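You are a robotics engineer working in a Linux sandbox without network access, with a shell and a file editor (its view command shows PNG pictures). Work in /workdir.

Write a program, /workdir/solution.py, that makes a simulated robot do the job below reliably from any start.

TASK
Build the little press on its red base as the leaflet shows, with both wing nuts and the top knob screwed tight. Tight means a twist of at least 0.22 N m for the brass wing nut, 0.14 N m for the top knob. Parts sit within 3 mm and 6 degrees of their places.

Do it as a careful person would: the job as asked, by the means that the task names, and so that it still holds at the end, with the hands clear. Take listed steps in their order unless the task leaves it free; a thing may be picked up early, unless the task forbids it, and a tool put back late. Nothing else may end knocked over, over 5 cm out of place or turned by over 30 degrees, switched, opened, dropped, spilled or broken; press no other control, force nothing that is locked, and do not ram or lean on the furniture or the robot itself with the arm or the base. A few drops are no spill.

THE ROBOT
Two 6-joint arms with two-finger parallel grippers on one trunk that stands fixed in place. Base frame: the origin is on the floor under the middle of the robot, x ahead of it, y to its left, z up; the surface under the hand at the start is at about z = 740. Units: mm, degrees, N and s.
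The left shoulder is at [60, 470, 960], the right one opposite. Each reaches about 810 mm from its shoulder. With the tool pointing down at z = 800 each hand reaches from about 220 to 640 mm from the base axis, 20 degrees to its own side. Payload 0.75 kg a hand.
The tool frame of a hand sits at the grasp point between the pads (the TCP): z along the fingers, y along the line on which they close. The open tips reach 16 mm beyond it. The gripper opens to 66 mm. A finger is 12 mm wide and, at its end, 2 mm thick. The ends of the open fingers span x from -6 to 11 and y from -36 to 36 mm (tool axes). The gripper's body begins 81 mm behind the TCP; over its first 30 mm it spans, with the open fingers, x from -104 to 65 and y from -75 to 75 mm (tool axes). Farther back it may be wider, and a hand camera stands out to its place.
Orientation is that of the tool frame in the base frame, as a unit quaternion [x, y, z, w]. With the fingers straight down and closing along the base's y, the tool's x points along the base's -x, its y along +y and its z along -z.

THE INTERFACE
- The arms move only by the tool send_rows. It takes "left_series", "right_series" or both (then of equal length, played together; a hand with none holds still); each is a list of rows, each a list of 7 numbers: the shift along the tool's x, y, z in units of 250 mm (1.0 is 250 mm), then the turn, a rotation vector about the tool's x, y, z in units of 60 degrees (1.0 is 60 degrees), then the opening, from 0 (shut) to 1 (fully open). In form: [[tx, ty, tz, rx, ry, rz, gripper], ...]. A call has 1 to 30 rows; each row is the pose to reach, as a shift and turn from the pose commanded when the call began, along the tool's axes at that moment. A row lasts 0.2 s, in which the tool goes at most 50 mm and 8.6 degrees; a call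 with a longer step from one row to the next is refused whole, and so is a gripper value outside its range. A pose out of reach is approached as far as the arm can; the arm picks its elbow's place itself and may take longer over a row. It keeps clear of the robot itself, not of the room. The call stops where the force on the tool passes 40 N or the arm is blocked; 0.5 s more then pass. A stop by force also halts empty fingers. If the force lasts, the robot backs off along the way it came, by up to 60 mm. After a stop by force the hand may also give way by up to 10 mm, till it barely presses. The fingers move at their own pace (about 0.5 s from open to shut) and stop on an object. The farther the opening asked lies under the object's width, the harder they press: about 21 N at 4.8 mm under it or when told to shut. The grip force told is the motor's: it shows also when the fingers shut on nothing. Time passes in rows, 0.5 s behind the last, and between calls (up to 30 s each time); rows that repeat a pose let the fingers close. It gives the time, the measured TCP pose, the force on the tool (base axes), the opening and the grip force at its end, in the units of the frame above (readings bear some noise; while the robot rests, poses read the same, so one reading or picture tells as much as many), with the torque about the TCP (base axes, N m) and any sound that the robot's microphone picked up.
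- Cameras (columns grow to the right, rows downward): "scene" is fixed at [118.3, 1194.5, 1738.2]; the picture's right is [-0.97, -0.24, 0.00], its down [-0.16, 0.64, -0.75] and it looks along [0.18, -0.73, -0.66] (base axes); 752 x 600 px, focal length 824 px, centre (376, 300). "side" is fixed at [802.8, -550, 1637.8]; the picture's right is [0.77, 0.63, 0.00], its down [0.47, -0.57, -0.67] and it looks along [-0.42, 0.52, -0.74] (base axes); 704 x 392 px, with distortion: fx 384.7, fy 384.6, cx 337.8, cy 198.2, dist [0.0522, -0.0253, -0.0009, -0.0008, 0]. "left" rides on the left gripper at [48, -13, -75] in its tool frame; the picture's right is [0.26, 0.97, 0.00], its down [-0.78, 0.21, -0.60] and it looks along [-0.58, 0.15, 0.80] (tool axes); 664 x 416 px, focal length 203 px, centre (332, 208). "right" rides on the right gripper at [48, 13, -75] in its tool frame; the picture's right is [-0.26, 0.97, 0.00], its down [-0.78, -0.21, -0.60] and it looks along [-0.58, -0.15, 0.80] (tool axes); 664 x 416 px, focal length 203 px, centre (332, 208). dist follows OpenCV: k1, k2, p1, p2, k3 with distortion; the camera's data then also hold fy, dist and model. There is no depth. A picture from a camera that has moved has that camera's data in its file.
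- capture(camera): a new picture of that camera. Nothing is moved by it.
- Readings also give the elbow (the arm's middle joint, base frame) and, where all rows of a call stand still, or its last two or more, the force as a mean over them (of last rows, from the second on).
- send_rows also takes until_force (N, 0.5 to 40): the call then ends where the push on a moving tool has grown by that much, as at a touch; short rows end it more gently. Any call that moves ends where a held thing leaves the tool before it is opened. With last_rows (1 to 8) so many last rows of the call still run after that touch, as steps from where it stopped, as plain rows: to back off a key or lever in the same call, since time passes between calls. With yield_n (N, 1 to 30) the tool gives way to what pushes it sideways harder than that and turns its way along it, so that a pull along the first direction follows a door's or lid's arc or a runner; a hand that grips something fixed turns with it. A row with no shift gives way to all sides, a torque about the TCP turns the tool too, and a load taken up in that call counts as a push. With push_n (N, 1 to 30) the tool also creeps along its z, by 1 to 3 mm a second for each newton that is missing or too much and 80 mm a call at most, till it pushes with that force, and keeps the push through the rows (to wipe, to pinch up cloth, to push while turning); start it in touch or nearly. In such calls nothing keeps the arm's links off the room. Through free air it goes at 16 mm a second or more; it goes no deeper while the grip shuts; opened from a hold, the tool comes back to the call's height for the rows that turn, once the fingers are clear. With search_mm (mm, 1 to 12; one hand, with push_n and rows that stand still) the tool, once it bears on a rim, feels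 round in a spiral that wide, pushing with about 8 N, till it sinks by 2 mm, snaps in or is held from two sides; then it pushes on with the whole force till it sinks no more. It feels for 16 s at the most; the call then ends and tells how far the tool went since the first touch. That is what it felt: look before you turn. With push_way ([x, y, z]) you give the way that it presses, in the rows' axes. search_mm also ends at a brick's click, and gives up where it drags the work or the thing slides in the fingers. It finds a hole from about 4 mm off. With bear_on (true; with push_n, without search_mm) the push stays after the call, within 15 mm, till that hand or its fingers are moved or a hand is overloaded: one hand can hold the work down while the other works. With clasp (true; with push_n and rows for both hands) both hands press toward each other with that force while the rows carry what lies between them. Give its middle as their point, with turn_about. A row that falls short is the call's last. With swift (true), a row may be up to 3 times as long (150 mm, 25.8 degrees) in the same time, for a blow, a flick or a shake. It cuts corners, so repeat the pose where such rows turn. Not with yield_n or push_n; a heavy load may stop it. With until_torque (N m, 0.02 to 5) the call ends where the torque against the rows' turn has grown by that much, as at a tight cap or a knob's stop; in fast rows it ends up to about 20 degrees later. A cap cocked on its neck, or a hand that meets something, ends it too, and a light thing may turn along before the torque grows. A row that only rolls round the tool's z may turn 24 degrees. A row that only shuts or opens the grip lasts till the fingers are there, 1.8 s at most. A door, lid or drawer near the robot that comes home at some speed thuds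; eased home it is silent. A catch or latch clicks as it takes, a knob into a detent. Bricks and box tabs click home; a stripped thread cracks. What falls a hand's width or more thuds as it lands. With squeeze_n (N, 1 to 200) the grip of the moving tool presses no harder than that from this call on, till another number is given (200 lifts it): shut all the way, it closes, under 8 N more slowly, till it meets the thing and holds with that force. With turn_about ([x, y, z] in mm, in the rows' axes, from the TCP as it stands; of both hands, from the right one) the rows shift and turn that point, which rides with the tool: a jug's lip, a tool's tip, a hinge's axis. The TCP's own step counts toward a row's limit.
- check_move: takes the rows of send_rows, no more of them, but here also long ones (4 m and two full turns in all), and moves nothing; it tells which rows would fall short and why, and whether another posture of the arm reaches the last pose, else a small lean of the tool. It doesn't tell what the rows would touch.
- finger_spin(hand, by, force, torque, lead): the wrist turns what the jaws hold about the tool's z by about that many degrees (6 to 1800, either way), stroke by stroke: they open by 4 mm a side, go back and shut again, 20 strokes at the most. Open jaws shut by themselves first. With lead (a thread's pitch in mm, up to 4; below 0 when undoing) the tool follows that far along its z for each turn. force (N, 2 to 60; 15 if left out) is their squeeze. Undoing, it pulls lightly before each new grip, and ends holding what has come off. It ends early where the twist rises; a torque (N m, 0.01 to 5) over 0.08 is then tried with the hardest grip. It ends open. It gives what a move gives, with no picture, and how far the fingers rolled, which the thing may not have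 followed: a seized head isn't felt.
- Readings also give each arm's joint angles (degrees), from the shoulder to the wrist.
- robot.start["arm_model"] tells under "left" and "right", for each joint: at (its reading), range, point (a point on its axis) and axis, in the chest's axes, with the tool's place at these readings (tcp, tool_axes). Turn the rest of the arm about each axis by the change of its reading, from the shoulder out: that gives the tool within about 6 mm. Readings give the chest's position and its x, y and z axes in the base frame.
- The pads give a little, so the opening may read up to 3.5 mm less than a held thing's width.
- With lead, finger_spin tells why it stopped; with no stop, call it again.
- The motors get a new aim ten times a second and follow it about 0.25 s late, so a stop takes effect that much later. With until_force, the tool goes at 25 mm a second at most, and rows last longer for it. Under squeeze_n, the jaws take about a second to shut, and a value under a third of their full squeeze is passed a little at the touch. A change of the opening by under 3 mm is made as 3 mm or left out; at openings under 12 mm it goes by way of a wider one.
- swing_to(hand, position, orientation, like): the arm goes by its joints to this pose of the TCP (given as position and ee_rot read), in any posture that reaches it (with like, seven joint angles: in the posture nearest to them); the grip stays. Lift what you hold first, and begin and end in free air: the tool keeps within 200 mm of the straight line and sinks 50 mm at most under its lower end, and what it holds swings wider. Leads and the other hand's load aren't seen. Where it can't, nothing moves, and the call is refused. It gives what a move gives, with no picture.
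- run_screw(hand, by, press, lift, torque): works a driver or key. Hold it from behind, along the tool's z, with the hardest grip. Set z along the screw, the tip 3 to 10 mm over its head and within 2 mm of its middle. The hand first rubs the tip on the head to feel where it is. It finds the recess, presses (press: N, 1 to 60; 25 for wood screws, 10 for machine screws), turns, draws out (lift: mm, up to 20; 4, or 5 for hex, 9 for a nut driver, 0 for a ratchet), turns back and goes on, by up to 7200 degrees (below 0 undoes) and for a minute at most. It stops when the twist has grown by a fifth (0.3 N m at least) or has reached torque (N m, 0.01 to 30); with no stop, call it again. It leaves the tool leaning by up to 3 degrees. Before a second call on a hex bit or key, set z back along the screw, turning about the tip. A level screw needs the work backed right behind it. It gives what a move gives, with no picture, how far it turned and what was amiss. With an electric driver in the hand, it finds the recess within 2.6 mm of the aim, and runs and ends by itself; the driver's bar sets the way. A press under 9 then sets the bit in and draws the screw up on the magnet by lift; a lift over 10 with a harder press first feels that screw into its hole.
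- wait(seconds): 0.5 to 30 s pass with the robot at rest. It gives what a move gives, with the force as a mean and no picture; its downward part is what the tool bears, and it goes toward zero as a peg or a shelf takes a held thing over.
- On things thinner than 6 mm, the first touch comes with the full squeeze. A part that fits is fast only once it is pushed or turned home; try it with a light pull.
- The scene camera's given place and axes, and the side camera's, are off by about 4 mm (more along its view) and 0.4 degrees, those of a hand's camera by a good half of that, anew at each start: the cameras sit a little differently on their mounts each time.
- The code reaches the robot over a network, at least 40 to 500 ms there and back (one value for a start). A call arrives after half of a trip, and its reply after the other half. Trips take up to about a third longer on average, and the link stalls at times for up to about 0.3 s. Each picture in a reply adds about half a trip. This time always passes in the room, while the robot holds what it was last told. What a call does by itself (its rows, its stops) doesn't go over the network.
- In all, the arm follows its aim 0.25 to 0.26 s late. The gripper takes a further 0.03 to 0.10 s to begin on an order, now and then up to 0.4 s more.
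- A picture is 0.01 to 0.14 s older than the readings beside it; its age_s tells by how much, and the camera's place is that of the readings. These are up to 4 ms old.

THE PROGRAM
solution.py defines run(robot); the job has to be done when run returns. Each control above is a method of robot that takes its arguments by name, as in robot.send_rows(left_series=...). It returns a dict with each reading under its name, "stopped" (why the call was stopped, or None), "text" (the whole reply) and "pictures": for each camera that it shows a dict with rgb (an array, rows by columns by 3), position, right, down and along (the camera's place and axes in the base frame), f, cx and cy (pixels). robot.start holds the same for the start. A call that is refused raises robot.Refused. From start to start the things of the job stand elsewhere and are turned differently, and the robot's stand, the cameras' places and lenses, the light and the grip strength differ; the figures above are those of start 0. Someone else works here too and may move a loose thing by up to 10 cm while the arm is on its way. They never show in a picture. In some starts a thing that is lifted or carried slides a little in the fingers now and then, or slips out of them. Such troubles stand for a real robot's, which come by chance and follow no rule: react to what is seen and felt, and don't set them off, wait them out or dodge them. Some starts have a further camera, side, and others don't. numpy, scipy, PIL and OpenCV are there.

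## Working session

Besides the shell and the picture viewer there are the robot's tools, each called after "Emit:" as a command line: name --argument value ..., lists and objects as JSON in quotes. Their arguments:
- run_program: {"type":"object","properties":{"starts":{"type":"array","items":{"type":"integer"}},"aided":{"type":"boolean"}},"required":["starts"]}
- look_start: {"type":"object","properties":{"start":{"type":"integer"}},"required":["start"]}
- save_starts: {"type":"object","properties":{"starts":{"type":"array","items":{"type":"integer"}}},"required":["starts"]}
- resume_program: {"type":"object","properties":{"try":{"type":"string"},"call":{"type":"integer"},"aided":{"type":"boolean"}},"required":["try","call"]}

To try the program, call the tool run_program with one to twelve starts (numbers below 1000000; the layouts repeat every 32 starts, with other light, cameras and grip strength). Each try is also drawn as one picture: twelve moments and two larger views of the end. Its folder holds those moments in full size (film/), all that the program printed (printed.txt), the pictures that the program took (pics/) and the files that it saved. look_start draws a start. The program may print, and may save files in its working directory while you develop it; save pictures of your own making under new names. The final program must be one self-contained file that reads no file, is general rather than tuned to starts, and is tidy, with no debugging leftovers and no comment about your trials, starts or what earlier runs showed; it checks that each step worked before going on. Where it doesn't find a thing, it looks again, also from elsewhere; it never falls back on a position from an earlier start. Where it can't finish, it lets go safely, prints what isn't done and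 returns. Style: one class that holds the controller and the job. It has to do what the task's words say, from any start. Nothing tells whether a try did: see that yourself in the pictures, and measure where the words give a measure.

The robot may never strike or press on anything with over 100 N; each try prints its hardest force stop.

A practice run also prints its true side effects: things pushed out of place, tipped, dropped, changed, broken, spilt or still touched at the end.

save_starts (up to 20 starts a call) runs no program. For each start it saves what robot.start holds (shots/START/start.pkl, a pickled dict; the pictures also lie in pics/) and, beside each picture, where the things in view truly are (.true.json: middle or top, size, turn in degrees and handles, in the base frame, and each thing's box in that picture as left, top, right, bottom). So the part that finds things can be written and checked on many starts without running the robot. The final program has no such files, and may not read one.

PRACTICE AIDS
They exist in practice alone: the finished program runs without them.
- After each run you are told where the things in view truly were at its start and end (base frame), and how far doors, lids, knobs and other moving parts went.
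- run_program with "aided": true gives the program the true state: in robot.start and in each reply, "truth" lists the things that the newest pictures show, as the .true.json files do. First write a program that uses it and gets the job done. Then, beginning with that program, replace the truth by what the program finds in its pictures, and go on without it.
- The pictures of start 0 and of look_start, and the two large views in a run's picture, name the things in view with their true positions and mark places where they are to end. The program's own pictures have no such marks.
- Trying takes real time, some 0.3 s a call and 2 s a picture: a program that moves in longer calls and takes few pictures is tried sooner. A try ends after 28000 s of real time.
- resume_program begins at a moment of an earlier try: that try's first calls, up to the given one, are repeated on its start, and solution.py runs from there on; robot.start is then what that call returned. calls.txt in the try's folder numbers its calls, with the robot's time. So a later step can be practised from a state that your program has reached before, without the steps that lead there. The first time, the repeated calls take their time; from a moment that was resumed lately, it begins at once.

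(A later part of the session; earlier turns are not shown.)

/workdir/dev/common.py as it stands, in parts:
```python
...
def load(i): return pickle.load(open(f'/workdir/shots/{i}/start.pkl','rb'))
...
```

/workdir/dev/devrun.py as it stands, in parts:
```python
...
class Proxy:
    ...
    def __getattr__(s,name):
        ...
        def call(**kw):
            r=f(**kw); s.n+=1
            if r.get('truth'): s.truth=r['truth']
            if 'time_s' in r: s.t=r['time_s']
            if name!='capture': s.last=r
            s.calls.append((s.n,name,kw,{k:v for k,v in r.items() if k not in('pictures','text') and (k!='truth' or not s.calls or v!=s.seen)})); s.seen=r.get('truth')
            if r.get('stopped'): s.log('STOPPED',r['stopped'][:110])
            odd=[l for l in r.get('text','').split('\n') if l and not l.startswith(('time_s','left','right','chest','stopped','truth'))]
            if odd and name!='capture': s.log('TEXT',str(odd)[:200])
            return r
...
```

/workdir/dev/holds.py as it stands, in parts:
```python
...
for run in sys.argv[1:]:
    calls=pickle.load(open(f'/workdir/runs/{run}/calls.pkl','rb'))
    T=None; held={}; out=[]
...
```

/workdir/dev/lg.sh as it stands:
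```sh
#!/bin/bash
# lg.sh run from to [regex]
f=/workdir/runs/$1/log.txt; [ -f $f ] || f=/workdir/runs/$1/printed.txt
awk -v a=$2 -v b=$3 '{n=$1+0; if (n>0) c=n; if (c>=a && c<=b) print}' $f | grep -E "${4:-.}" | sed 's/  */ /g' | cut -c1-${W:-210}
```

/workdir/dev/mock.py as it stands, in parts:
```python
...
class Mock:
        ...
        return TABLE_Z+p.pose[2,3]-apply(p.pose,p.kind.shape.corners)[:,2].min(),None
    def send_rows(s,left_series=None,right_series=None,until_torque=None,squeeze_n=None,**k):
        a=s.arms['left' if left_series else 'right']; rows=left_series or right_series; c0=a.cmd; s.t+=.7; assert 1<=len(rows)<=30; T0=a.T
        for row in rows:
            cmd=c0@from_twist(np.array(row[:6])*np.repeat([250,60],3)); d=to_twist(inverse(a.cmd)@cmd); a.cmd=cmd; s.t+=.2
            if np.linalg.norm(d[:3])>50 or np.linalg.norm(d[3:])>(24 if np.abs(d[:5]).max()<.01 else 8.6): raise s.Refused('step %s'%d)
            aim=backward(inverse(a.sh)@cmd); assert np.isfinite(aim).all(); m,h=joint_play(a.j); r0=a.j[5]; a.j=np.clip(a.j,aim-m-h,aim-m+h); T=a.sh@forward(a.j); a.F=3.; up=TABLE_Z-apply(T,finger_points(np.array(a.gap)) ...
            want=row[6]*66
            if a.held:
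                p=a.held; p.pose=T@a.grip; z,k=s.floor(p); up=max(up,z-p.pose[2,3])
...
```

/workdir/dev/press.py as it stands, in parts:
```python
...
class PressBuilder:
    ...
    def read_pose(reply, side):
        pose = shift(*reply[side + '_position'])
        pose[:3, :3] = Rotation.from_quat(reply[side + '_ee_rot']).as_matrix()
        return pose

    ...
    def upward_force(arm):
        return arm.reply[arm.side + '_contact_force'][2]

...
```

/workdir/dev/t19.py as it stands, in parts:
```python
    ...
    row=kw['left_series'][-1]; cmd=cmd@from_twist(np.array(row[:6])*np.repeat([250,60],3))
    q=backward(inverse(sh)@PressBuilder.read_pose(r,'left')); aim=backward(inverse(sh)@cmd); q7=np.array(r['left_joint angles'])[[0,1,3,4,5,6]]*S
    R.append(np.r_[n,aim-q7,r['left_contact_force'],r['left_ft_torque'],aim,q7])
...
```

Emit:
run_program --starts '[0,3,12,13,14,15,16,17,18,19]' --aided true

```text
start 0: the program ran to its end; ended at 1703 s after 1107 calls; force stops 1, the hardest at 40 N; side effects: none; picture: runs/023_start0/film.png
truly, at the start (base frame, mm): drain plate middle [471.0, 288.0, 753.0], turned -15.0 degrees; stave panel middle [270.0, 28.0, 780.0], turned -128.0 degrees; stave panel middle [517.0, 142.0, 780.0], turned -66.0 degrees; stave panel middle [296.0, 545.0, 780.0], turned 10.0 degrees; stave panel middle [285.0, 105.0, 780.0], turned -111.0 degrees; stave panel middle [258.0, 379.0, 780.0], turned 150.0 degrees; press hoop middle [361.0, -326.0, 748.0], turned -128.0 degrees; press beam middle [602.0, -274.0, 797.0], turned -86.0 degrees; hand wheel middle [476.0, -106.0, 746.0], turned 157.0 degrees; brass wing nut middle [377.0, -133.0, 749.0], turned 135.0 degrees; brass wing nut middle [549.0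, 5.0, 749.0], turned -129.0 degrees; top knob middle [515.0, -244.0, 751.0], turned 50.0 degrees
truly, at the end (base frame, mm): stave panel middle [371.0, 22.0, 794.0], turned -145.0 degrees; stave panel middle [425.0, 5.0, 794.0], turned -72.0 degrees; stave panel middle [425.0, 95.0, 794.0], turned 73.0 degrees; stave panel middle [458.0, 51.0, 794.0], turned 1.0 degrees; press hoop middle [410.0, 50.0, 820.0], turned -145.0 degrees; press beam middle [410.0, 49.0, 871.0], turned -90.0 degrees; hand wheel middle [411.0, 50.0, 916.0], turned 180.0 degrees; brass wing nut middle [410.0, -38.0, 897.0], turned -47.0 degrees; brass wing nut middle [410.0, 138.0, 897.0], turned 43.0 degrees; top knob middle [410.0, 49.0, 933.0], turned 50.0 degrees
beam: the arm was stopped on its way
nut: it slipped out of the fingers
nut: it slipped out of the fingers
knob: it does not come tight
knob: it does not come tight
Not done: knob

start 3: the program ran to its end; ended at 2091 s after 1114 calls; force stops 0; side effects: none; picture: runs/023_start3/film.png
truly, at the start (base frame, mm): drain plate middle [686.0, 212.0, 753.0], turned 134.0 degrees; stave panel middle [606.0, -13.0, 780.0], turned -174.0 degrees; stave panel middle [313.0, 292.0, 780.0], turned 167.0 degrees; stave panel middle [430.0, 310.0, 780.0], turned -67.0 degrees; stave panel middle [531.0, 69.0, 780.0], turned -46.0 degrees; stave panel middle [550.0, 170.0, 780.0], turned 46.0 degrees; press hoop middle [352.0, -294.0, 748.0], turned -71.0 degrees; press beam middle [619.0, -276.0, 797.0], turned -92.0 degrees; hand wheel middle [497.0, -363.0, 746.0], turned -176.0 degrees; brass wing nut middle [549.0, -21.0, 749.0], turned -97.0 degrees; brass wing nut middle [320.0, -122.0,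 749.0], turned -47.0 degrees; top knob middle [510.0, -473.0, 751.0], turned -22.0 degrees
truly, at the end (base frame, mm): drain plate middle [461.0, -50.0, 767.0], turned 148.0 degrees; stave panel middle [422.0, -22.0, 794.0], turned 144.0 degrees; stave panel middle [475.0, -96.0, 794.0], turned -72.0 degrees; stave panel middle [476.0, -5.0, 794.0], turned 72.0 degrees; stave panel middle [421.0, -78.0, 794.0], turned -145.0 degrees; stave panel middle [508.0, -49.0, 794.0], turned 1.0 degrees; press hoop middle [460.0, -51.0, 820.0], turned -69.0 degrees; press beam middle [460.0, -49.0, 871.0], turned -91.0 degrees; hand wheel middle [460.0, -49.0, 916.0], turned -90.0 degrees; brass wing nut middle [460.0, -138.0, 897.0], turned 126.0 degrees; brass wing nut middle [460.0, 38.0, 897.0], turned -142.0 degrees; top knob middle [460.0, -49.0, 935.0], turned 33.0 degrees
plate: it slipped out of the fingers
knob: it does not come tight
knob: it does not come tight
Traceback (most recent call last):
  File "/workdir/dev/devrun.py", line 137, in guarded
    try: f(d)
         ~^^^
  File "/workdir/dev/devrun.py", line 136, in <lambda>
    def guarded(d,f=lambda d:d.run()):
                             ~~~~~^^
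  File "/workdir/dev/press.py", line 1791, in run
    self.build()
    ~~~~~~~~~~^^
  File "/workdir/dev/press.py", line 1782, in build
    self.advance(kind)
    ~~~~~~~~~~~~^^^^^^
  File "/workdir/dev/devrun.py", line 129, in advance
    if s.robot.t>s.limit: raise TimeoutError
                          ^^^^^^^^^^^^^^^^^^
TimeoutError

start 12: the program ran to its end; ended at 1209 s after 882 calls; force stops 5, the hardest at 40 N; side effects: none; picture: runs/023_start12/film.png
truly, at the start (base frame, mm): drain plate middle [467.0, 395.0, 753.0], turned -115.0 degrees; stave panel middle [322.0, 551.0, 780.0], turned -107.0 degrees; stave panel middle [363.0, 371.0, 780.0], turned 86.0 degrees; stave panel middle [328.0, 162.0, 780.0], turned 50.0 degrees; stave panel middle [532.0, 43.0, 780.0], turned 99.0 degrees; stave panel middle [530.0, 250.0, 780.0], turned -130.0 degrees; press hoop middle [387.0, -198.0, 748.0], turned -84.0 degrees; press beam middle [646.0, -242.0, 797.0], turned -144.0 degrees; hand wheel middle [376.0, -415.0, 746.0], turned 113.0 degrees; brass wing nut middle [387.0, -312.0, 749.0], turned -38.0 degrees; brass wing nut middle [616.0, 37.0, 749.0], turned 27.0 degrees; top knob middle [364.0, -8.0, 751.0], turned -47.0 degrees
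truly, at the end (base frame, mm): drain plate middle [460.0, 100.0, 767.0], turned -174.0 degrees; stave panel middle [474.0, 144.0, 794.0], turned 72.0 degrees; stave panel middle [423.0, 127.0, 794.0], turned 145.0 degrees; stave panel middle [506.0, 100.0, 794.0], turned 1.0 degrees; stave panel middle [423.0, 73.0, 794.0], turned -144.0 degrees; stave panel middle [474.0, 56.0, 794.0], turned -72.0 degrees; press hoop middle [460.0, 101.0, 808.0], turned -15.0 degrees; press beam middle [347.0, 342.0, 798.0], turned -36.0 degrees; hand wheel middle [376.0, -415.0, 746.0], turned 113.0 degrees; brass wing nut middle [387.0, -312.0, 749.0], turned -38.0 degrees; brass wing nut middle [616.0, 37.0, 749.0], turned 27.0 degrees; top knob middle [318.0, -99.0, 751.0], turned -46.0 degrees
beam: the arm was stopped on its way
beam: it does not go in
beam: it does not go in
beam: it does not go in
beam: it does not go in
Not done: beam, nut, wheel, knob

start 13: the program ran to its end; ended at 1667 s after 906 calls; force stops 0; side effects: none; picture: runs/023_start13/film.png
truly, at the start (base frame, mm): drain plate middle [405.0, 205.0, 753.0], turned 93.0 degrees; stave panel middle [547.0, 253.0, 780.0], turned -125.0 degrees; stave panel middle [305.0, 273.0, 780.0], turned 53.0 degrees; stave panel middle [364.0, 95.0, 780.0], turned -149.0 degrees; stave panel middle [409.0, 386.0, 780.0], turned 112.0 degrees; stave panel middle [546.0, 115.0, 780.0], turned 18.0 degrees; press hoop middle [295.0, -382.0, 748.0], turned 7.0 degrees; press beam middle [513.0, -361.0, 797.0], turned -138.0 degrees; hand wheel middle [322.0, -174.0, 746.0], turned -103.0 degrees; brass wing nut middle [477.0, 96.0, 749.0], turned 105.0 degrees; brass wing nut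 middle [529.0, 27.0, 749.0], turned -7.0 degrees; top knob middle [559.0, -65.0, 751.0], turned -45.0 degrees
truly, at the end (base frame, mm): stave panel middle [425.0, 45.0, 794.0], turned 72.0 degrees; stave panel middle [372.0, 27.0, 794.0], turned 144.0 degrees; stave panel middle [425.0, -45.0, 794.0], turned -71.0 degrees; stave panel middle [372.0, -29.0, 794.0], turned -144.0 degrees; stave panel middle [458.0, 0.0, 794.0], turned 0.0 degrees; press hoop middle [409.0, 0.0, 820.0], turned 84.0 degrees; press beam middle [410.0, 1.0, 871.0], turned -90.0 degrees; hand wheel middle [410.0, 1.0, 916.0], turned -90.0 degrees; brass wing nut middle [410.0, 88.0, 901.0], turned -97.0 degrees; brass wing nut middle [410.0, -88.0, 900.0], turned 175.0 degrees; top knob middle [410.0, 1.0, 937.0], turned 31.0 degrees
hoop: it is not where it was
nut: it binds before its seat
nut: it slipped out of the fingers
nut: it slipped out of the fingers
knob: it does not come tight
Not done: knob

start 14: the program ran to its end; ended at 1300 s after 578 calls; force stops 0; side effects: press panel4 on the floor; picture: runs/023_start14/film.png
truly, at the start (base frame, mm): drain plate middle [688.0, 270.0, 753.0], turned -48.0 degrees; stave panel middle [473.0, 270.0, 780.0], turned -78.0 degrees; stave panel middle [370.0, 359.0, 780.0], turned -11.0 degrees; stave panel middle [468.0, 203.0, 780.0], turned -75.0 degrees; stave panel middle [425.0, 475.0, 780.0], turned -160.0 degrees; stave panel middle [636.0, 129.0, 780.0], turned -29.0 degrees; press hoop middle [390.0, -281.0, 748.0], turned 163.0 degrees; press beam middle [628.0, -57.0, 797.0], turned -158.0 degrees; hand wheel middle [581.0, -320.0, 746.0], turned 65.0 degrees; brass wing nut middle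 [443.0, 122.0, 749.0], turned -90.0 degrees; brass wing nut middle [380.0, 7.0, 749.0], turned -88.0 degrees; top knob middle [401.0, -79.0, 751.0], turned 55.0 degrees
truly, at the end (base frame, mm): drain plate middle [510.0, 0.0, 767.0], turned -64.0 degrees; stave panel middle [472.0, 28.0, 794.0], turned 144.0 degrees; stave panel middle [526.0, 45.0, 794.0], turned 72.0 degrees; stave panel middle [525.0, -46.0, 794.0], turned -72.0 degrees; stave panel middle [558.0, 0.0, 794.0], turned -2.0 degrees; press hoop middle [390.0, -281.0, 748.0], turned 163.0 degrees; press beam middle [628.0, -57.0, 797.0], turned -158.0 degrees; hand wheel middle [581.0, -320.0, 746.0], turned 65.0 degrees; brass wing nut middle [443.0, 122.0, 749.0], turned -90.0 degrees; brass wing nut middle [380.0, 7.0, 749.0], turned -88.0 degrees; top knob middle [401.0, -79.0, 751.0], turned 55.0 degrees
stave: it is not where it was
stave: it is nowhere to be seen
stave: it is nowhere to be seen
stave: it is nowhere to be seen
stave: it is nowhere to be seen
Not done: stave, hoop, beam, nut, wheel, knob

start 15: the program ran to its end; ended at 1513 s after 685 calls; force stops 0; side effects: none; picture: runs/023_start15/film.png
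truly, at the start (base frame, mm): drain plate middle [339.0, 11.0, 753.0], turned -71.0 degrees; stave panel middle [319.0, -208.0, 780.0], turned -56.0 degrees; stave panel middle [285.0, -98.0, 780.0], turned -46.0 degrees; stave panel middle [283.0, 340.0, 780.0], turned 137.0 degrees; stave panel middle [364.0, 150.0, 780.0], turned -23.0 degrees; stave panel middle [614.0, 82.0, 780.0], turned 173.0 degrees; press hoop middle [316.0, -372.0, 748.0], turned 169.0 degrees; press beam middle [628.0, -517.0, 797.0], turned 85.0 degrees; hand wheel middle [477.0, -337.0, 746.0], turned -176.0 degrees; brass wing nut middle [525.0, -221.0, 749.0], turned -80.0 degrees; brass wing nut middle [558.0, -81.0, 749.0], turned 57.0 degrees; top knob middle [453.0, -444.0, 751.0], turned -31.0 degrees
truly, at the end (base frame, mm): drain plate middle [411.0, -149.0, 767.0], turned -76.0 degrees; stave panel middle [458.0, -150.0, 794.0], turned 0.0 degrees; stave panel middle [426.0, -105.0, 794.0], turned 72.0 degrees; stave panel middle [371.0, -178.0, 794.0], turned -144.0 degrees; stave panel middle [426.0, -195.0, 794.0], turned -72.0 degrees; stave panel middle [372.0, -122.0, 794.0], turned 144.0 degrees; press hoop middle [410.0, -150.0, 820.0], turned -171.0 degrees; press beam middle [416.0, -150.0, 896.0], turned -90.0 degrees; hand wheel middle [477.0, -337.0, 746.0], turned -176.0 degrees; brass wing nut middle [525.0, -221.0, 749.0], turned -80.0 degrees; brass wing nut middle [558.0, -81.0, 749.0], turned 57.0 degrees; top knob middle [453.0, -444.0, 751.0], turned -31.0 degrees; scrap tray middle [420.0, 800.0, 754.0], turned -90.0 degrees
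beam: it is not where it was
beam: it does not go in
beam: it is nowhere to be seen
beam: it is nowhere to be seen
beam: it is nowhere to be seen
Not done: beam, nut, wheel, knob

start 16: the program ran to its end; ended at 729 s after 425 calls; force stops 0; side effects: none; picture: runs/023_start16/film.png
truly, at the start (base frame, mm): drain plate middle [629.0, 181.0, 753.0], turned -86.0 degrees; stave panel middle [479.0, 501.0, 780.0], turned -98.0 degrees; stave panel middle [366.0, 400.0, 780.0], turned -34.0 degrees; stave panel middle [346.0, 161.0, 780.0], turned -103.0 degrees; stave panel middle [652.0, 496.0, 780.0], turned 121.0 degrees; stave panel middle [701.0, 322.0, 780.0], turned 29.0 degrees; press hoop middle [436.0, -187.0, 748.0], turned 87.0 degrees; press beam middle [774.0, -270.0, 797.0], turned -7.0 degrees; hand wheel middle [584.0, -208.0, 746.0], turned 63.0 degrees; brass wing nut middle [396.0, -460.0, 749.0], turned 3.0 degrees; brass wing nut middle [620.0, -32.0, 749.0], turned -75.0 degrees; top knob middle [530.0, -342.0, 751.0], turned 32.0 degrees
truly, at the end (base frame, mm): drain plate middle [511.0, 49.0, 767.0], turned -116.0 degrees; stave panel middle [526.0, 4.0, 794.0], turned -71.0 degrees; stave panel middle [473.0, 78.0, 794.0], turned 145.0 degrees; stave panel middle [474.0, 23.0, 794.0], turned -145.0 degrees; stave panel middle [558.0, 49.0, 794.0], turned 0.0 degrees; stave panel middle [526.0, 96.0, 794.0], turned 71.0 degrees; press hoop middle [511.0, 50.0, 820.0], turned -32.0 degrees; press beam middle [770.0, -271.0, 798.0], turned -5.0 degrees; hand wheel middle [584.0, -208.0, 746.0], turned 63.0 degrees; brass wing nut middle [396.0, -460.0, 749.0], turned 3.0 degrees; brass wing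 nut middle [620.0, -32.0, 749.0], turned -75.0 degrees; top knob middle [530.0, -342.0, 751.0], turned 32.0 degrees
beam: the grip missed
beam: the grip missed
beam: the grip missed
beam: the grip missed
beam: the grip missed
Not done: beam, nut, wheel, knob

start 17: the program ran to its end; ended at 1133 s after 383 calls; force stops 0; side effects: none; picture: runs/023_start17/film.png
truly, at the start (base frame, mm): drain plate middle [577.0, 83.0, 753.0], turned -45.0 degrees; stave panel middle [480.0, 155.0, 780.0], turned 163.0 degrees; stave panel middle [290.0, 179.0, 780.0], turned 16.0 degrees; stave panel middle [363.0, 244.0, 780.0], turned -85.0 degrees; stave panel middle [525.0, 515.0, 780.0], turned 25.0 degrees; stave panel middle [432.0, 245.0, 780.0], turned -19.0 degrees; press hoop middle [309.0, -258.0, 748.0], turned -124.0 degrees; press beam middle [677.0, -305.0, 797.0], turned -172.0 degrees; hand wheel middle [470.0, -176.0, 746.0], turned 103.0 degrees; brass wing nut middle [283.0, -32.0, 749.0], turned 139.0 degrees; brass wing nut middle [480.0, -51.0, 749.0], turned -128.0 degrees; top knob middle [349.0, -377.0, 751.0], turned -129.0 degrees
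truly, at the end (base frame, mm): drain plate middle [577.0, 83.0, 753.0], turned -45.0 degrees; stave panel middle [480.0, 155.0, 780.0], turned 163.0 degrees; stave panel middle [290.0, 179.0, 780.0], turned 16.0 degrees; stave panel middle [363.0, 244.0, 780.0], turned -85.0 degrees; stave panel middle [525.0, 515.0, 780.0], turned 25.0 degrees; stave panel middle [432.0, 245.0, 780.0], turned -19.0 degrees; press hoop middle [309.0, -258.0, 748.0], turned -124.0 degrees; press beam middle [677.0, -305.0, 797.0], turned -172.0 degrees; hand wheel middle [470.0, -176.0, 746.0], turned 103.0 degrees; brass wing nut middle [283.0, -32.0, 749.0], turned 139.0 degrees; brass wing nut middle [480.0, -51.0, 749.0], turned -128.0 degrees; top knob middle [349.0, -377.0, 751.0], turned -129.0 degrees
plate: no grasp can be found for it
plate: no grasp can be found for it
plate: no grasp can be found for it
plate: no grasp can be found for it
plate: no grasp can be found for it
Not done: plate, stave, hoop, beam, nut, wheel, knob

start 18: the program ran to its end; ended at 1906 s after 1193 calls; force stops 1, the hardest at 40 N; side effects: none; picture: runs/023_start18/film.png
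truly, at the start (base frame, mm): drain plate middle [593.0, 386.0, 753.0], turned 52.0 degrees; stave panel middle [603.0, 71.0, 780.0], turned -23.0 degrees; stave panel middle [506.0, 347.0, 780.0], turned -8.0 degrees; stave panel middle [324.0, 310.0, 780.0], turned -106.0 degrees; stave panel middle [622.0, 151.0, 780.0], turned -166.0 degrees; stave panel middle [433.0, 232.0, 780.0], turned -68.0 degrees; press hoop middle [501.0, -350.0, 748.0], turned -111.0 degrees; press beam middle [538.0, -517.0, 797.0], turned -10.0 degrees; hand wheel middle [590.0, -169.0, 746.0], turned 14.0 degrees; brass wing nut middle [347.0, 52.0, 749.0], turned -141.0 degrees; brass wing nut middle [353.0, -65.0, 749.0], turned -6.0 degrees; top knob middle [694.0, -276.0, 751.0], turned 106.0 degrees
truly, at the end (base frame, mm): drain plate middle [461.0, -1.0, 767.0], turned 34.0 degrees; stave panel middle [422.0, 28.0, 794.0], turned 145.0 degrees; stave panel middle [508.0, 1.0, 794.0], turned 1.0 degrees; stave panel middle [476.0, 45.0, 794.0], turned 72.0 degrees; stave panel middle [421.0, -28.0, 794.0], turned -146.0 degrees; stave panel middle [475.0, -45.0, 794.0], turned -73.0 degrees; press hoop middle [461.0, -1.0, 820.0], turned -127.0 degrees; press beam middle [461.0, 0.0, 871.0], turned -90.0 degrees; hand wheel middle [461.0, 0.0, 916.0], turned 6.0 degrees; brass wing nut middle [460.0, 88.0, 897.0], turned -140.0 degrees; brass wing nut middle [460.0, -88.0, 898.0], turned -146.0 degrees; top knob middle [461.0, 0.0, 933.0], turned 151.0 degrees
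beam: the arm was stopped on its way
knob: it does not come tight
knob: it does not come tight
The press is built.

start 19: the program ran to its end; ended at 2162 s after 1260 calls; force stops 3, the hardest at 40 N; side effects: none; picture: runs/023_start19/film.png
truly, at the start (base frame, mm): drain plate middle [542.0, 407.0, 753.0], turned 81.0 degrees; stave panel middle [407.0, 229.0, 780.0], turned -151.0 degrees; stave panel middle [294.0, 142.0, 780.0], turned 123.0 degrees; stave panel middle [428.0, 453.0, 780.0], turned 9.0 degrees; stave panel middle [309.0, 390.0, 780.0], turned -81.0 degrees; stave panel middle [295.0, 286.0, 780.0], turned -91.0 degrees; press hoop middle [344.0, -260.0, 748.0], turned -106.0 degrees; press beam middle [567.0, 73.0, 797.0], turned 99.0 degrees; hand wheel middle [556.0, -447.0, 746.0], turned 60.0 degrees; brass wing nut middle [277.0, 29.0, 749.0], turned 13.0 degrees; brass wing nut middle [457.0, 134.0, 749.0], turned -133.0 degrees; top knob middle [253.0, -111.0, 751.0], turned 141.0 degrees
truly, at the end (base frame, mm): stave panel middle [425.0, 4.0, 794.0], turned -73.0 degrees; stave panel middle [372.0, 78.0, 794.0], turned 144.0 degrees; stave panel middle [459.0, 51.0, 794.0], turned 1.0 degrees; stave panel middle [425.0, 96.0, 794.0], turned 72.0 degrees; stave panel middle [371.0, 22.0, 794.0], turned -146.0 degrees; press hoop middle [411.0, 49.0, 820.0], turned -145.0 degrees; press beam middle [411.0, 50.0, 871.0], turned 90.0 degrees; hand wheel middle [410.0, 50.0, 916.0], turned 90.0 degrees; brass wing nut middle [410.0, -38.0, 897.0], turned -45.0 degrees; brass wing nut middle [410.0, 138.0, 897.0], turned -139.0 degrees; top knob middle [411.0, 50.0, 933.0], turned -115.0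 degrees
beam: the arm was stopped on its way
nut: it slipped out of the fingers
knob: it does not come tight
knob: it does not come tight
knob: it does not come tight
Not done: knob
```

```bash
cd /workdir/dev; for s in 0 3 13 18 19; do ./lg.sh 023_start$s 0 9999 'driver|screw_down' | tail -n 9 | tr '\n' ';' | cut -c1-400; echo; done; n=$(./lg.sh 023_start18 0 9999 'driver' | sed -n 3p | cut -d' ' -f1); W=130 ./lg.sh 023_start18 $n $((n+52)) | sed 's/true \[[^]]*\]//; s/F \[[^]]*\]//' | head -64
```

```text
419 625s driver right lean 0.0;584 886s > screw_down ;584 886s driver left lean 0.0;730 1087s > screw_down ;730 1087s driver left lean 0.0;896 1354s !! screw_down it does not come tight;918 1394s > screw_down ;918 1394s driver left lean 0.0;1085 1663s !! screw_down it does not come tight;

486 870s driver left lean 6.0;608 1094s > screw_down ;608 1094s driver right lean 0.0;740 1322s > screw_down ;740 1322s driver right lean 6.0;905 1661s !! screw_down it does not come tight;927 1706s > screw_down ;927 1706s driver right lean 6.0;1092 2045s !! screw_down it does not come tight;

393 682s driver left lean 0.0;425 747s !! screw_down it binds before its seat;447 794s > screw_down ;447 794s driver left lean 0.0;603 1093s > screw_down ;603 1093s driver right lean 0.0;719 1284s > screw_down ;719 1284s driver right lean 6.0;884 1618s !! screw_down it does not come tight;

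565 824s driver right lean 0.0;685 986s > screw_down ;685 986s driver right lean 14.0;896 1358s !! screw_down it does not come tight;918 1398s > screw_down ;918 1398s driver right lean 14.0;1128 1772s !! screw_down it does not come tight;1150 1813s > screw_down ;1150 1813s driver right lean 14.0;

699 1124s > screw_down ;699 1124s driver left lean 0.0;864 1424s !! screw_down it does not come tight;886 1466s > screw_down ;886 1466s driver left lean 0.0;1051 1771s !! screw_down it does not come tight;1073 1813s > screw_down ;1073 1813s driver left lean 0.0;1238 2120s !! screw_down it does not come tight;

685 986s base error [-0.1 -0.1 -0. 0. -0. -0. ]
685 986s seat knob True q0.65 w100 [-0.4 1. -1.3 -0. 0.2 0. ]  y91 t0 z[928 950]
685 986s ADVANCE knob
685 986s > screw_down 
685 986s driver right lean 14.0
686 992s TEXT ['stops so far: 2, the hardest at 40 N']
687 992s base error [ 0.5 0.1 -0.1 0. 0. -0. ]
687 992s seat knob True q0.50 w85 [ 0.1 -0.6 4.3 0. -0.1 -2.2]  y91 t0 z[928 950]
687 992s base error [ 0.5 0.1 -0.1 0. 0. -0. ]
688 993s TEXT ['stops so far: 2, the hardest at 40 N']
689 994s TEXT ['stops so far: 2, the hardest at 40 N']
690 995s TEXT ['stops so far: 2, the hardest at 40 N']
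691 996s TEXT ['stops so far: 2, the hardest at 40 N']
691 996s settle (-1.1 -0.5 -8.4|4) S(-0.8 -0.0 7.8) (0.1 -0.3 1.5|4) [0.1 0.1 0.1] elbow 31
692 997s TEXT ['stops so far: 2, the hardest at 40 N']
692 997s roll -90.0 -> -89.9 twist -0.04 gap 40.1  z 953.5  y91 t0 z[928 950]
693 998s TEXT ['stops so far: 2, the hardest at 40 N']
693 998s gap 0 -> 27.7 force 7.4
694 1001s TEXT ['stops so far: 2, the hardest at 40 N']
694 1001s roll 90.0 -> 89.4 twist -0.00 gap 27.9  z 956.6  y-83 t0 z[928 950]
695 1004s TEXT ['stops so far: 2, the hardest at 40 N']
695 1004s roll -90.0 -> -89.6 twist 0.03 gap 39.9  z 961.0  y-83 t0 z[928 950]
696 1006s TEXT ['stops so far: 2, the hardest at 40 N']
696 1006s gap 0 -> 27.0 force 7.8
697 1008s TEXT ['stops so far: 2, the hardest at 40 N']
697 1008s roll 90.0 -> 89.2 twist 0.18 gap 27.0  z 960.1  y118 t0 z[927 949]
698 1011s TEXT ['stops so far: 2, the hardest at 40 N']
698 1011s roll -90.0 -> -89.5 twist -0.03 gap 39.9  z 961.2  y118 t0 z[927 949]
699 1017s TEXT ['stops so far: 2, the hardest at 40 N']
699 1017s gap 0 -> 23.2 force 5.7
700 1019s TEXT ['stops so far: 2, the hardest at 40 N']
700 1019s roll 90.0 -> 90.5 twist 0.07 gap 0.0  z 967.1  y64 t0 z[927 949]
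701 1022s TEXT ['stops so far: 2, the hardest at 40 N']
701 1022s roll -90.0 -> -89.6 twist -0.05 gap 40.1  z 961.4  y64 t0 z[927 949]
702 1028s TEXT ['stops so far: 2, the hardest at 40 N']
702 1028s gap 0 -> 23.9 force 7.0
703 1030s TEXT ['stops so far: 2, the hardest at 40 N']
703 1030s roll 90.0 -> 89.7 twist 0.04 gap 0.0  z 964.7  y14 t0 z[927 949]
704 1033s TEXT ['stops so far: 2, the hardest at 40 N']
704 1033s roll -90.0 -> -89.7 twist -0.07 gap 40.1  z 958.3  y22 t0 z[927 949]
705 1035s TEXT ['stops so far: 2, the hardest at 40 N']
705 1035s gap 0 -> 27.0 force 8.6
706 1038s TEXT ['stops so far: 2, the hardest at 40 N']
706 1038s roll 90.0 -> 89.4 twist 0.08 gap 21.3  z 961.3  y-117 t0 z[926 948]
707 1040s TEXT ['stops so far: 2, the hardest at 40 N']
707 1040s roll -90.0 -> -89.6 twist -0.03 gap 40.3  z 957.9  y-117 t0 z[926 948]
708 1046s TEXT ['stops so far: 2, the hardest at 40 N']
708 1046s gap 0 -> 20.9 force 5.1
709 1049s TEXT ['stops so far: 2, the hardest at 40 N']
709 1049s roll 90.0 -> 89.7 twist 0.02 gap 0.0  z 964.4  y-171 t0 z[926 948]
710 1052s TEXT ['stops so far: 2, the hardest at 40 N']
710 1052s roll -90.0 -> -89.4 twist -0.01 gap 40.1  z 959.1  y-168 t0 z[926 948]
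711 1053s TEXT ['stops so far: 2, the hardest at 40 N']
711 1053s gap 0 -> 25.5 force 3.7
712 1055s STOPPED stopped in row 5 (right hand): the held thing left the tool; the commanded pose is now the measured one
712 1055s TEXT ['stops so far: 2, the hardest at 40 N']
712 1055s roll 90.0 -> -11.3 twist 0.02 gap 4.8  z 966.7  y139 t0 z[926 948]
713 1058s TEXT ['stops so far: 2, the hardest at 40 N']
713 1058s roll -90.0 -> -89.9 twist 0.00 gap 39.7  z 965.1  y134 t0 z[926 948]
714 1061s TEXT ['stops so far: 2, the hardest at 40 N']
714 1061s gap 0 -> 0.0 force 24.5
715 1063s TEXT ['stops so far: 2, the hardest at 40 N']
715 1063s roll 90.0 -> 89.3 twist -0.04 gap 0.0  z 970.3  y134 t0 z[926 948]
716 1066s TEXT ['stops so far: 2, the hardest at 40 N']
```

```bash
cd /workdir/dev; sed -i "s/'stopped','truth'))/'stopped','truth','stops so far'))/" devrun.py; sed -i 's/| grep -E/| grep -v "stops so far" | grep -E/' lg.sh; W=130 ./lg.sh 023_start19 699 775 'roll|gap|settle|STOP|tighten' | sed 's/true \[[^]]*\]//; s/F \[[^]]*\]//; s/^[0-9]* //; s/ t0 / /; s/twist //; s/roll //' | head -90 | paste - - | cut -c1-200
```

```text
1134s settle (-0.2 -0.4 4.4|5) (-0.3 -0.3 1.4|4) [ 0.1 -0. -0.1] elbow 41	1136s -150.0 -> -150.2 0.00 gap 40.0  z 953.5  y-174 z[928 950]
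1137s gap 0 -> 26.8 force 8.1	1141s 150.0 -> 149.3 0.09 gap 26.8  z 953.3  y-112 z[927 949]
1145s -150.0 -> -149.5 -0.02 gap 39.8  z 953.7  y-112 z[927 949]	1147s gap 0 -> 26.9 force 5.8
1150s 150.0 -> 149.7 0.06 gap 26.6  z 955.6  y-48 z[926 948]	1155s -150.0 -> -149.6 0.03 gap 39.6  z 955.7  y-48 z[926 948]
1157s gap 0 -> 26.4 force 6.1	1160s 150.0 -> 149.3 0.04 gap 25.8  z 958.2  y19 z[926 948]
1165s -150.0 -> -149.5 -0.05 gap 39.8  z 958.2  y19 z[926 948]	1167s gap 0 -> 26.1 force 8.6
1170s 150.0 -> 149.3 0.04 gap 26.0  z 956.8  y80 z[925 947]	1175s -150.0 -> -149.5 -0.04 gap 40.0  z 958.4  y80 z[925 947]
1177s gap 0 -> 26.0 force 8.4	1180s 150.0 -> 149.4 0.01 gap 25.8  z 957.2  y144 z[924 946]
1185s -150.0 -> -149.5 -0.01 gap 39.8  z 959.2  y144 z[924 946]	1187s gap 0 -> 25.6 force 8.6
1191s STOPPED stopped in row 13 (left hand): the held thing left the tool; the commanded pose is now the measured one	1191s 150.0 -> 124.0 0.04 gap 0.0  z 961.1  y-72 z[923 945]
1196s -30.0 -> -29.7 -0.04 gap 40.0  z 962.2  y-73 z[923 945]	1198s gap 0 -> 0.0 force 24.5
1198s > tighten 	1198s -26.5 -> -26.9 0.06 gap 0.0  z 962.8  y-73 z[923 945]
1199s -23.0 -> -23.3 0.07 gap 0.0  z 963.2  y-73 z[923 945]	1200s -19.5 -> -19.6 0.02 gap 0.0  z 964.1  y-73 z[923 945]
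1201s -16.0 -> -16.4 0.05 gap 0.0  z 964.3  y-73 z[923 945]	1202s -12.5 -> -12.8 0.04 gap 0.0  z 964.6  y-73 z[923 945]
1203s -9.0 -> -9.1 0.01 gap 0.0  z 964.8  y-73 z[923 945]	1204s -5.5 -> -5.8 0.04 gap 0.0  z 965.0  y-73 z[923 945]
1204s < tighten 0.06	1207s -150.0 -> -149.6 0.00 gap 40.0  z 965.2  y-73 z[923 945]
1210s gap 0 -> 0.0 force 11.7	1213s 150.0 -> 149.4 0.00 gap 0.0  z 967.5  y-73 z[923 945]
1216s -30.0 -> -29.7 -0.01 gap 40.0  z 968.7  y-73 z[923 945]	1217s gap 0 -> 0.0 force 24.8
1217s > tighten 	1218s -26.5 -> -26.9 0.02 gap 0.0  z 968.7  y-73 z[923 945]
1219s -23.0 -> -23.4 0.06 gap 0.0  z 968.8  y-73 z[923 945]	1220s -19.5 -> -20.0 0.03 gap 0.0  z 968.9  y-73 z[923 945]
1221s -16.0 -> -16.3 0.04 gap 0.0  z 969.1  y-73 z[923 945]	1222s -12.5 -> -12.8 0.04 gap 0.0  z 967.7  y-73 z[923 945]
1222s -9.0 -> -9.4 0.03 gap 0.0  z 968.8  y-73 z[923 945]	1223s -5.5 -> -5.8 0.05 gap 0.0  z 969.0  y-73 z[923 945]
1223s < tighten 0.04	1226s -150.0 -> -149.5 0.02 gap 40.0  z 967.6  y-73 z[923 945]
1229s gap 0 -> 0.0 force 19.6	1232s 150.0 -> 149.5 0.03 gap 0.0  z 970.0  y-73 z[923 945]
1235s -30.0 -> -29.7 0.02 gap 40.0  z 969.8  y-73 z[923 945]	1236s gap 0 -> 0.0 force 25.1
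1236s > tighten 	1237s -26.5 -> -26.7 0.01 gap 0.0  z 969.8  y-73 z[923 945]
1238s -23.0 -> -23.2 0.02 gap 0.0  z 969.6  y-73 z[923 945]	1239s -19.5 -> -19.7 0.05 gap 0.0  z 969.6  y-73 z[923 945]
1240s -16.0 -> -16.5 0.04 gap 0.0  z 969.7  y-73 z[923 945]	1241s -12.5 -> -12.8 0.07 gap 0.0  z 970.0  y-73 z[923 945]
1242s -9.0 -> -9.2 0.03 gap 0.0  z 970.1  y-73 z[923 945]	1243s -5.5 -> -5.6 0.03 gap 0.0  z 970.2  y-73 z[923 945]
1243s < tighten 0.05	1246s -150.0 -> -149.6 -0.00 gap 40.0  z 970.5  y-73 z[923 945]
1249s gap 0 -> 0.0 force 18.9	1252s 150.0 -> 149.5 0.03 gap 0.0  z 971.3  y-73 z[923 945]
1255s -30.0 -> -29.5 0.02 gap 40.0  z 971.4  y-73 z[923 945]	1256s gap 0 -> 0.0 force 25.0
1256s > tighten 	1257s -26.5 -> -26.5 0.04 gap 0.0  z 971.4  y-73 z[923 945]
1258s -23.0 -> -23.5 0.04 gap 0.0  z 971.4  y-73 z[923 945]	1259s -19.5 -> -19.6 0.03 gap 0.0  z 971.5  y-73 z[923 945]
1260s -16.0 -> -16.3 0.01 gap 0.0  z 971.6  y-73 z[923 945]	1261s -12.5 -> -12.7 0.05 gap 0.0  z 971.7  y-73 z[923 945]
1262s -9.0 -> -9.1 0.03 gap 0.0  z 971.8  y-73 z[923 945]	1262s -5.5 -> -5.8 -0.02 gap 0.0  z 971.9  y-73 z[923 945]
1262s < tighten 0.04	1265s -150.0 -> -149.7 -0.03 gap 40.0  z 970.9  y-73 z[923 945]
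1268s gap 0 -> 0.0 force 18.6	1272s 150.0 -> 149.6 0.00 gap 0.0  z 972.2  y-73 z[923 945]
1275s -30.0 -> -29.8 -0.02 gap 40.0  z 971.3  y-73 z[923 945]	1276s gap 0 -> 0.0 force 25.0
1276s > tighten 	1277s -26.5 -> -26.8 0.04 gap 0.0  z 972.4  y-73 z[923 945]
1278s -23.0 -> -23.2 0.01 gap 0.0  z 974.5  y-73 z[923 945]	1278s -19.5 -> -19.8 0.01 gap 0.0  z 972.6  y-73 z[923 945]
```

```bash
cd /workdir/dev; W=130 ./lg.sh 023_start18 1168 1200 'roll|gap|settle|STOP|tighten|seat' | sed 's/true \[[^]]*\]//; s/F \[[^]]*\]//; s/^[0-9]* //; s/ t0 / /; s/twist //; s/roll //' | tail -n 24 | paste - - | cut -c1-200; for s in 0 12 18 19; do n=$(./lg.sh 023_start$s 0 9999 'STOPPED' | head -1 | cut -d' ' -f1); echo "== $s"; W=330 ./lg.sh 023_start$s $((n-12)) $((n+1)) 'pick_up|STOP|lower|settle|wiggle|in hand' | tail -n 7; done
```

```text
1854s gap 0 -> 27.9 force 5.8	1857s 90.0 -> 89.6 0.03 gap 27.7  z 946.4  y-102 z[922 944]
1860s -90.0 -> -89.7 0.02 gap 39.7  z 945.3  y-102 z[922 944]	1861s gap 0 -> 27.7 force 7.7
1864s 90.0 -> 89.7 0.07 gap 27.9  z 947.6  y156 z[922 944]	1867s -90.0 -> -89.6 -0.06 gap 40.1  z 948.8  y157 z[922 944]
1869s gap 0 -> 27.7 force 8.1	1872s 90.0 -> 89.7 0.04 gap 27.7  z 944.7  y151 z[922 944]
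1874s -90.0 -> -89.4 0.01 gap 39.7  z 946.0  y151 z[922 944]	1876s gap 0 -> 27.6 force 7.8
1879s 90.0 -> 89.2 0.19 gap 27.6  z 944.2  y151 z[922 944]	1882s -90.0 -> -89.7 -0.01 gap 40.5  z 943.3  y151 z[922 944]
1883s gap 0 -> 27.7 force 5.1	1886s 90.0 -> 88.9 0.18 gap 27.9  z 945.1  y151 z[922 944]
1889s -90.0 -> -89.6 -0.05 gap 39.7  z 943.3  y151 z[922 944]	1890s gap 0 -> 27.0 force 6.9
1894s 90.0 -> 89.7 0.06 gap 26.6  z 942.1  y151 z[922 944]	1896s -30.0 -> -29.4 -0.03 gap 39.5  z 945.0  y151 z[922 944]
1897s gap 0 -> 26.2 force 33.3	1897s > tighten 
1898s -26.5 -> -29.7 0.53 gap 26.2  z 945.0  y151 z[922 944]	1898s < tighten 0.47
1899s gap 40 -> 40.3 force 0.0	1900s seat knob True q0.63 w80 [-0.5 0. -0.2 -0.1 -0.2 -0.2]  y151 z[922 944]
== 0
244 387s settle (-0.5 -1.7 -1.2|0) (-0.4 0.5 -0.8|2) [-0.1 -0.6 0.2] elbow 36
250 392s lower (0.3 1.1 8.3|2) (0.5 -0.1 4.1|3) (0.4 -0.6 0.1|-3) (1.5 0.5 -0.2|2) (-0.6 -0.6 -5.3|3) (-0.6 -0.3 -6.1|4) [ 0.1 -0.8 0. ]
254 395s > pick_up beam right cost 1.8 seat 0 lean 20 21 w32 [603.3 -271.7 740.3 y-86 t0] -> [410.2 55.4 814.0 y-90 t0] cpu 0
255 397s STOPPED stopped in row 2 (right hand): the force on the tool passed its limit at 40 N (the readings are from after the
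255 397s !! pick_up the arm was stopped on its way
== 12
315 460s settle S(-0.3 1.5 8.1) (-0.6 1.9 4.7|5) (-0.4 0.5 0.9|4) [ 0.3 -0.2 -0.1] elbow 81
318 463s in hand [-0.7 -0. -0.4 0. 0.8 0.1]
318 463s < pick_up True
320 468s in hand [-0.6 -0. -0.5 0.2 0.9 0.3]
321 470s STOPPED stopped in row 2 (right hand): the force on the tool passed its limit at 40 N (the readings are from after the
322 471s STOPPED stopped in row 3 (right hand): the force on the tool passed its limit at 40 N (the readings are from after the
== 18
281 437s lower (0.0 -0.0 12.3|2) (1.0 0.7 11.9|2) (0.7 0.8 10.5|4) (-0.2 -0.1 6.0|2) (-0.7 -0.2 4.3|3) (-0.9 -1.0 1.0|2) (-0.9 -0.8 -2.5|1) (0.9 0.8 -6.3|1) [-0.2 1.3 -0. ]
285 440s > pick_up beam right cost 1.1 seat 0 lean 21 21 w32 [541.9 -516.4 740.0 y-10 t1] -> [465.1 1.3 814.0 y90 t0] cpu 0
286 442s STOPPED stopped in row 2 (right hand): the force on the tool passed its limit at 40 N (the readings are from after the
286 442s !! pick_up the arm was stopped on its way
== 19
257 415s > pick_up beam left cost 2.9 seat 0 lean 31 31 w32 [573.2 63.7 739.1 y-81 t0] -> [416.2 40.9 814.0 y-90 t0] cpu 0
265 431s settle S(-2.1 0.2 7.0) (-0.7 -0.7 3.3|3) (-0.6 -0.6 1.3|4) [-0.1 0.1 0. ] elbow 48
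268 434s in hand [ 0.6 -0. 0.7 0.3 -0.2 -0.1]
268 434s < pick_up True
269 435s STOPPED stopped in row 2 (left hand): the force on the tool passed its limit at 40 N (the readings are from after the 
270 437s STOPPED stopped in row 3 (left hand): the force on the tool passed its limit at 40 N (the readings are from after the 
```

```bash
cd /workdir/dev; cat > cl.py <<'E'
from dbg import *
import sys
run,a,b=sys.argv[1],int(sys.argv[2]),int(sys.argv[3])
for n,name,kw,r in pickle.load(open(f'/workdir/runs/{run}/calls.pkl','rb')):
    if a<=n<=b and name!='capture':
        side='left' if 'left_series' in kw else 'right'; R=np.array(kw[side+'_series'])[:,:6]*np.repeat([250,60],3)
        print(n,'%.0fs'%r['time_s'],side,len(R),'rows',R[:2].round(0).astype(int).tolist(),'-> pos',np.round(r[side+'_position']).astype(int),'F',np.round(r[side+'_contact_force']).astype(int),'q',np.round(r[side+'_joint angles']).astype(int),(r['stopped'] or '')[90:300])
E
python cl.py 023_start0 251 257; python cl.py 023_start18 283 287; python cl.py 023_start19 267 271; python cl.py 023_start12 319 323
```

```text
251 393s right 1 rows [[-1, 2, -8, -1, 0, 0]] -> pos [409  -9 849] F [-13 -17  -4] q [53 57  0 38 -1 87 61] 
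252 394s right 2 rows [[0, 0, 0, 0, 0, 0], [0, 0, 0, 0, 0, 0]] -> pos [409  -3 850] F [15 20 -1] q [53 57  0 38  0 85 59] 
253 395s right 2 rows [[-2, 6, -38, -2, -1, -2], [-2, 4, -52, -2, -1, -2]] -> pos [412  -6 890] F [ 0 -1 -6] q [53 58  0 29  0 94 59] 
255 397s right 16 rows [[-24, -16, -4, -1, 1, -8], [-47, -33, -8, -2, 2, -16]] -> pos [409   4 894] F [5 9 0] q [54 57  0 30  0 92 56] s are from after the stop); the commanded pose is now the measured one
256 398s right 1 rows [[-2, 1, -30, -1, -1, 0]] -> pos [412   3 925] F [6 6 3] q [ 53  60   0  18   0 100  56] 
257 403s right 22 rows [[-28, -30, -19, 0, 0, 1], [-52, -62, -38, 0, 0, 2]] -> pos [ 240 -569 1082] F [ 7 -4  6] q [-29 -29   0 113   0  96   0] 
283 439s right 2 rows [[0, 0, 0, 0, 0, 0], [0, 0, 0, 0, 0, 0]] -> pos [459 -48 845] F [-8 -9 -5] q [48 53  0 47 -4 78 54] 
284 440s right 2 rows [[-7, 4, -38, -2, -1, -1], [-8, 3, -61, -2, -1, -1]] -> pos [461 -49 892] F [ 3  2 -7] q [48 51  0 42 -4 84 54] 
286 442s right 19 rows [[-29, -29, -15, 0, -1, 0], [-56, -61, -31, -1, -3, 0]] -> pos [458 -45 905] F [ 9 10  2] q [48 49  0 43 -3 83 51] s are from after the stop); the commanded pose is now the measured one
287 443s right 3 rows [[-3, 2, -23, -1, -1, 0], [-6, 3, -46, -2, -2, 0]] -> pos [457 -45 957] F [ 4  4 -5] q [48 47  0 36 -3 90 51] 
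267 434s left 2 rows [[-11, 2, -17, -1, -1, 0], [-23, 4, -33, -2, -1, 0]] -> pos [564  75 816] F [  2  -3 -12] q [ 31  58   0  47  26  59 -60] 
269 435s left 10 rows [[-4, -7, -26, 0, 0, 0], [-7, -15, -53, 0, 1, 0]] -> pos [559  81 816] F [-20  13   0] q [ 31  57   0  49  26  59 -60]  are from after the stop); the commanded pose is now the measured one
270 437s left 3 rows [[-16, 3, -23, -1, -1, 1], [-30, 4, -46, -2, -2, 1]] -> pos [557  83 824] F [ 9 -5 -1] q [ 31  57   0  47  25  62 -58]  are from after the stop); the commanded pose is now the measured one
271 438s left 17 rows [[-6, -4, -23, 0, 0, 0], [-11, -10, -45, 0, 0, 0]] -> pos [544  92 813] F [-15  10  -1] q [ 31  56   0  50  24  64 -57]  are from after the stop); the commanded pose is now the measured one
319 468s right 20 rows [[20, -2, -19, 1, 0, 0], [39, -4, -38, 1, 0, 0]] -> pos [459  90 934] F [-18 -17  -4] q [ 47  61   0  23  30  68 134] 
321 470s right 2 rows [[6, 4, -12, -1, 1, 0], [0, 5, -5, -1, 1, 0]] -> pos [463  85 912] F [-17 -18  -4] q [ 46  60   0  28  31  65 132] s are from after the stop); the commanded pose is now the measured one
322 471s right 30 rows [[11, -4, -21, 0, 0, 0], [21, -10, -43, 0, 1, 0]] -> pos [455  76 911] F [-19 -21  -2] q [ 46  58   0  33  31  65 132] s are from after the stop); the commanded pose is now the measured one
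323 473s right 30 rows [[14, -4, -22, 0, 0, 0], [28, -9, -44, 0, 1, -1]] -> pos [449  69 919] F [3 2 1] q [ 46  58   0  30  31  70 134] s are from after the stop); the commanded pose is now the measured one
```

```bash
cd /workdir/dev; W=260 ./lg.sh 023_start12 285 400 'pick_up|STOP|lower|wiggle|seat h|fit beam|!!|base err' | sed 's/moved \[[^]]*\]//' | head -36
```

```text
285 422s < pick_up True
287 430s base error [-0.2 -0.3 -0.1 0. 0. 0. ]
289 431s base error [-0.1 -0.4 -0.3 0. 0. 0. ]
303 443s lower (0.2 -0.2 10.4|-2) (-0.0 -0.3 10.4|-1) (0.6 0.6 10.9|0) (0.8 1.0 10.7|0) (0.1 1.0 7.9|2) (-0.8 -1.0 4.2|2) (-0.8 -0.9 4.0|1) (1.5 1.0 3.8|2) (0.1 0.7 0.9|4) (-0.1 0.3 -1.5|3) (-0.3 -0.1 -3.9|2) (-0.6 -0.6 -6.9|2) [-0.7 0.2 0.3]
307 446s base error [-0.5 -0.9 -0.9 -0. -0.1 0.1]
307 446s seat hoop True q0.74 w129 [-1.4 1.3 -1.7 -0. -0.5 0.1] true [459 100 820] y-8 t0 z[812 828]
307 446s > pick_up beam right cost 6.6 seat 0 lean 42 41 w32 [647.8 -234.3 739.8 y36 t1] -> [454.0 105.1 814.0 y90 t0] cpu 0
310 456s fit beam q0.59 w412 [644.0 -234.6 739.5 y36 t1]  true [ 646 -242 797] y-144 t0 z[740 855]
312 458s fit beam q0.60 w353 [643.4 -233.6 739.4 y36 t0]  true [ 646 -242 797] y-144 t0 z[740 855]
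318 463s fit beam q0.66 w228 [642.1 -233.5 752.1 y36 t0]  true [ 645 -241 810] y-144 t0 z[752 867]
318 463s < pick_up True
320 468s fit beam q0.68 w226 [448.0 107.6 867.6 y90 t1]  true [455 102 925] y-90 t1 z[866 984]
320 468s base error [0. 0. 0. 0. 0. 0.]
321 470s STOPPED stopped in row 2 (right hand): the force on the tool passed its limit at 40 N (the readings are from after the
321 470s !! fit_in the arm was stopped on its way
322 471s STOPPED stopped in row 3 (right hand): the force on the tool passed its limit at 40 N (the readings are from after the
323 473s STOPPED stopped in row 4 (right hand): the force on the tool passed its limit at 40 N (the readings are from after the
324 474s STOPPED stopped in row 3 (right hand): the force on the tool passed its limit at 40 N (the readings are from after the
325 476s STOPPED stopped in row 5 (right hand): the force on the tool passed its limit at 40 N (the readings are from after the
331 480s lower (-0.3 -0.8 122.2|0) (0.1 -0.3 122.1|0) (0.5 0.1 122.1|1) (1.0 0.7 121.0|1) (0.1 0.4 115.4|2) (-0.8 2.0 115.4|6) [-0.7 0.1 -0.3]
356 523s > pick_up beam left cost 0.1 seat 0 lean 0 0 w32 [347.3 12.4 739.9 y83 t0] -> [454.0 105.1 814.0 y90 t0] cpu 0
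358 540s fit beam q0.49 w321 [346.5 12.0 740.9 y83 t1]  true [353 7 797] y-97 t0 z[740 855]
360 542s fit beam q0.49 w294 [347.0 11.7 740.2 y83 t1]  true [353 7 797] y-97 t0 z[740 855]
366 547s fit beam q0.47 w227 [345.6 12.5 752.5 y82 t1]  true [352 9 810] y-97 t0 z[753 868]
366 547s < pick_up True
368 551s fit beam q0.55 w216 [455.6 108.2 870.5 y91 t0]  true [460 104 928] y-89 t1 z[870 986]
368 551s base error [ 0.8 -0.7 -0.1 0. 0. 0. ]
370 553s fit beam q0.55 w213 [453.1 102.5 854.3 y90 t0]  true [458 98 912] y-90 t0 z[854 969]
370 553s base error [ 0.8 -0.3 -0.2 0. 0. -0. ]
382 564s lower (0.2 0.0 30.6|0) (0.1 0.1 28.0|1) (0.1 -0.0 27.5|-1) (0.1 -0.1 25.5|1) (-0.5 0.5 22.9|-4) (-0.7 0.7 21.3|-4) (1.0 -0.2 18.7|3) (1.2 -0.4 18.3|9) [-0.6 0.8 0. ]
383 568s wiggle sank 0.6
385 569s lower (0.8 0.2 17.7|5) (1.0 0.1 17.7|9) [-0.4 0.6 -0.1]
386 573s wiggle sank 0.4
387 574s lower (1.0 -0.1 17.0|12) [-0.2 0.7 -0.1]
389 575s fit beam q0.57 w212 [455.2 104.8 854.2 y90 t1]  true [459 100 912] y-90 t1 z[852 972]
389 575s base error [ 0.9 -0.5 -0.1 0. 0. 0. ]
```

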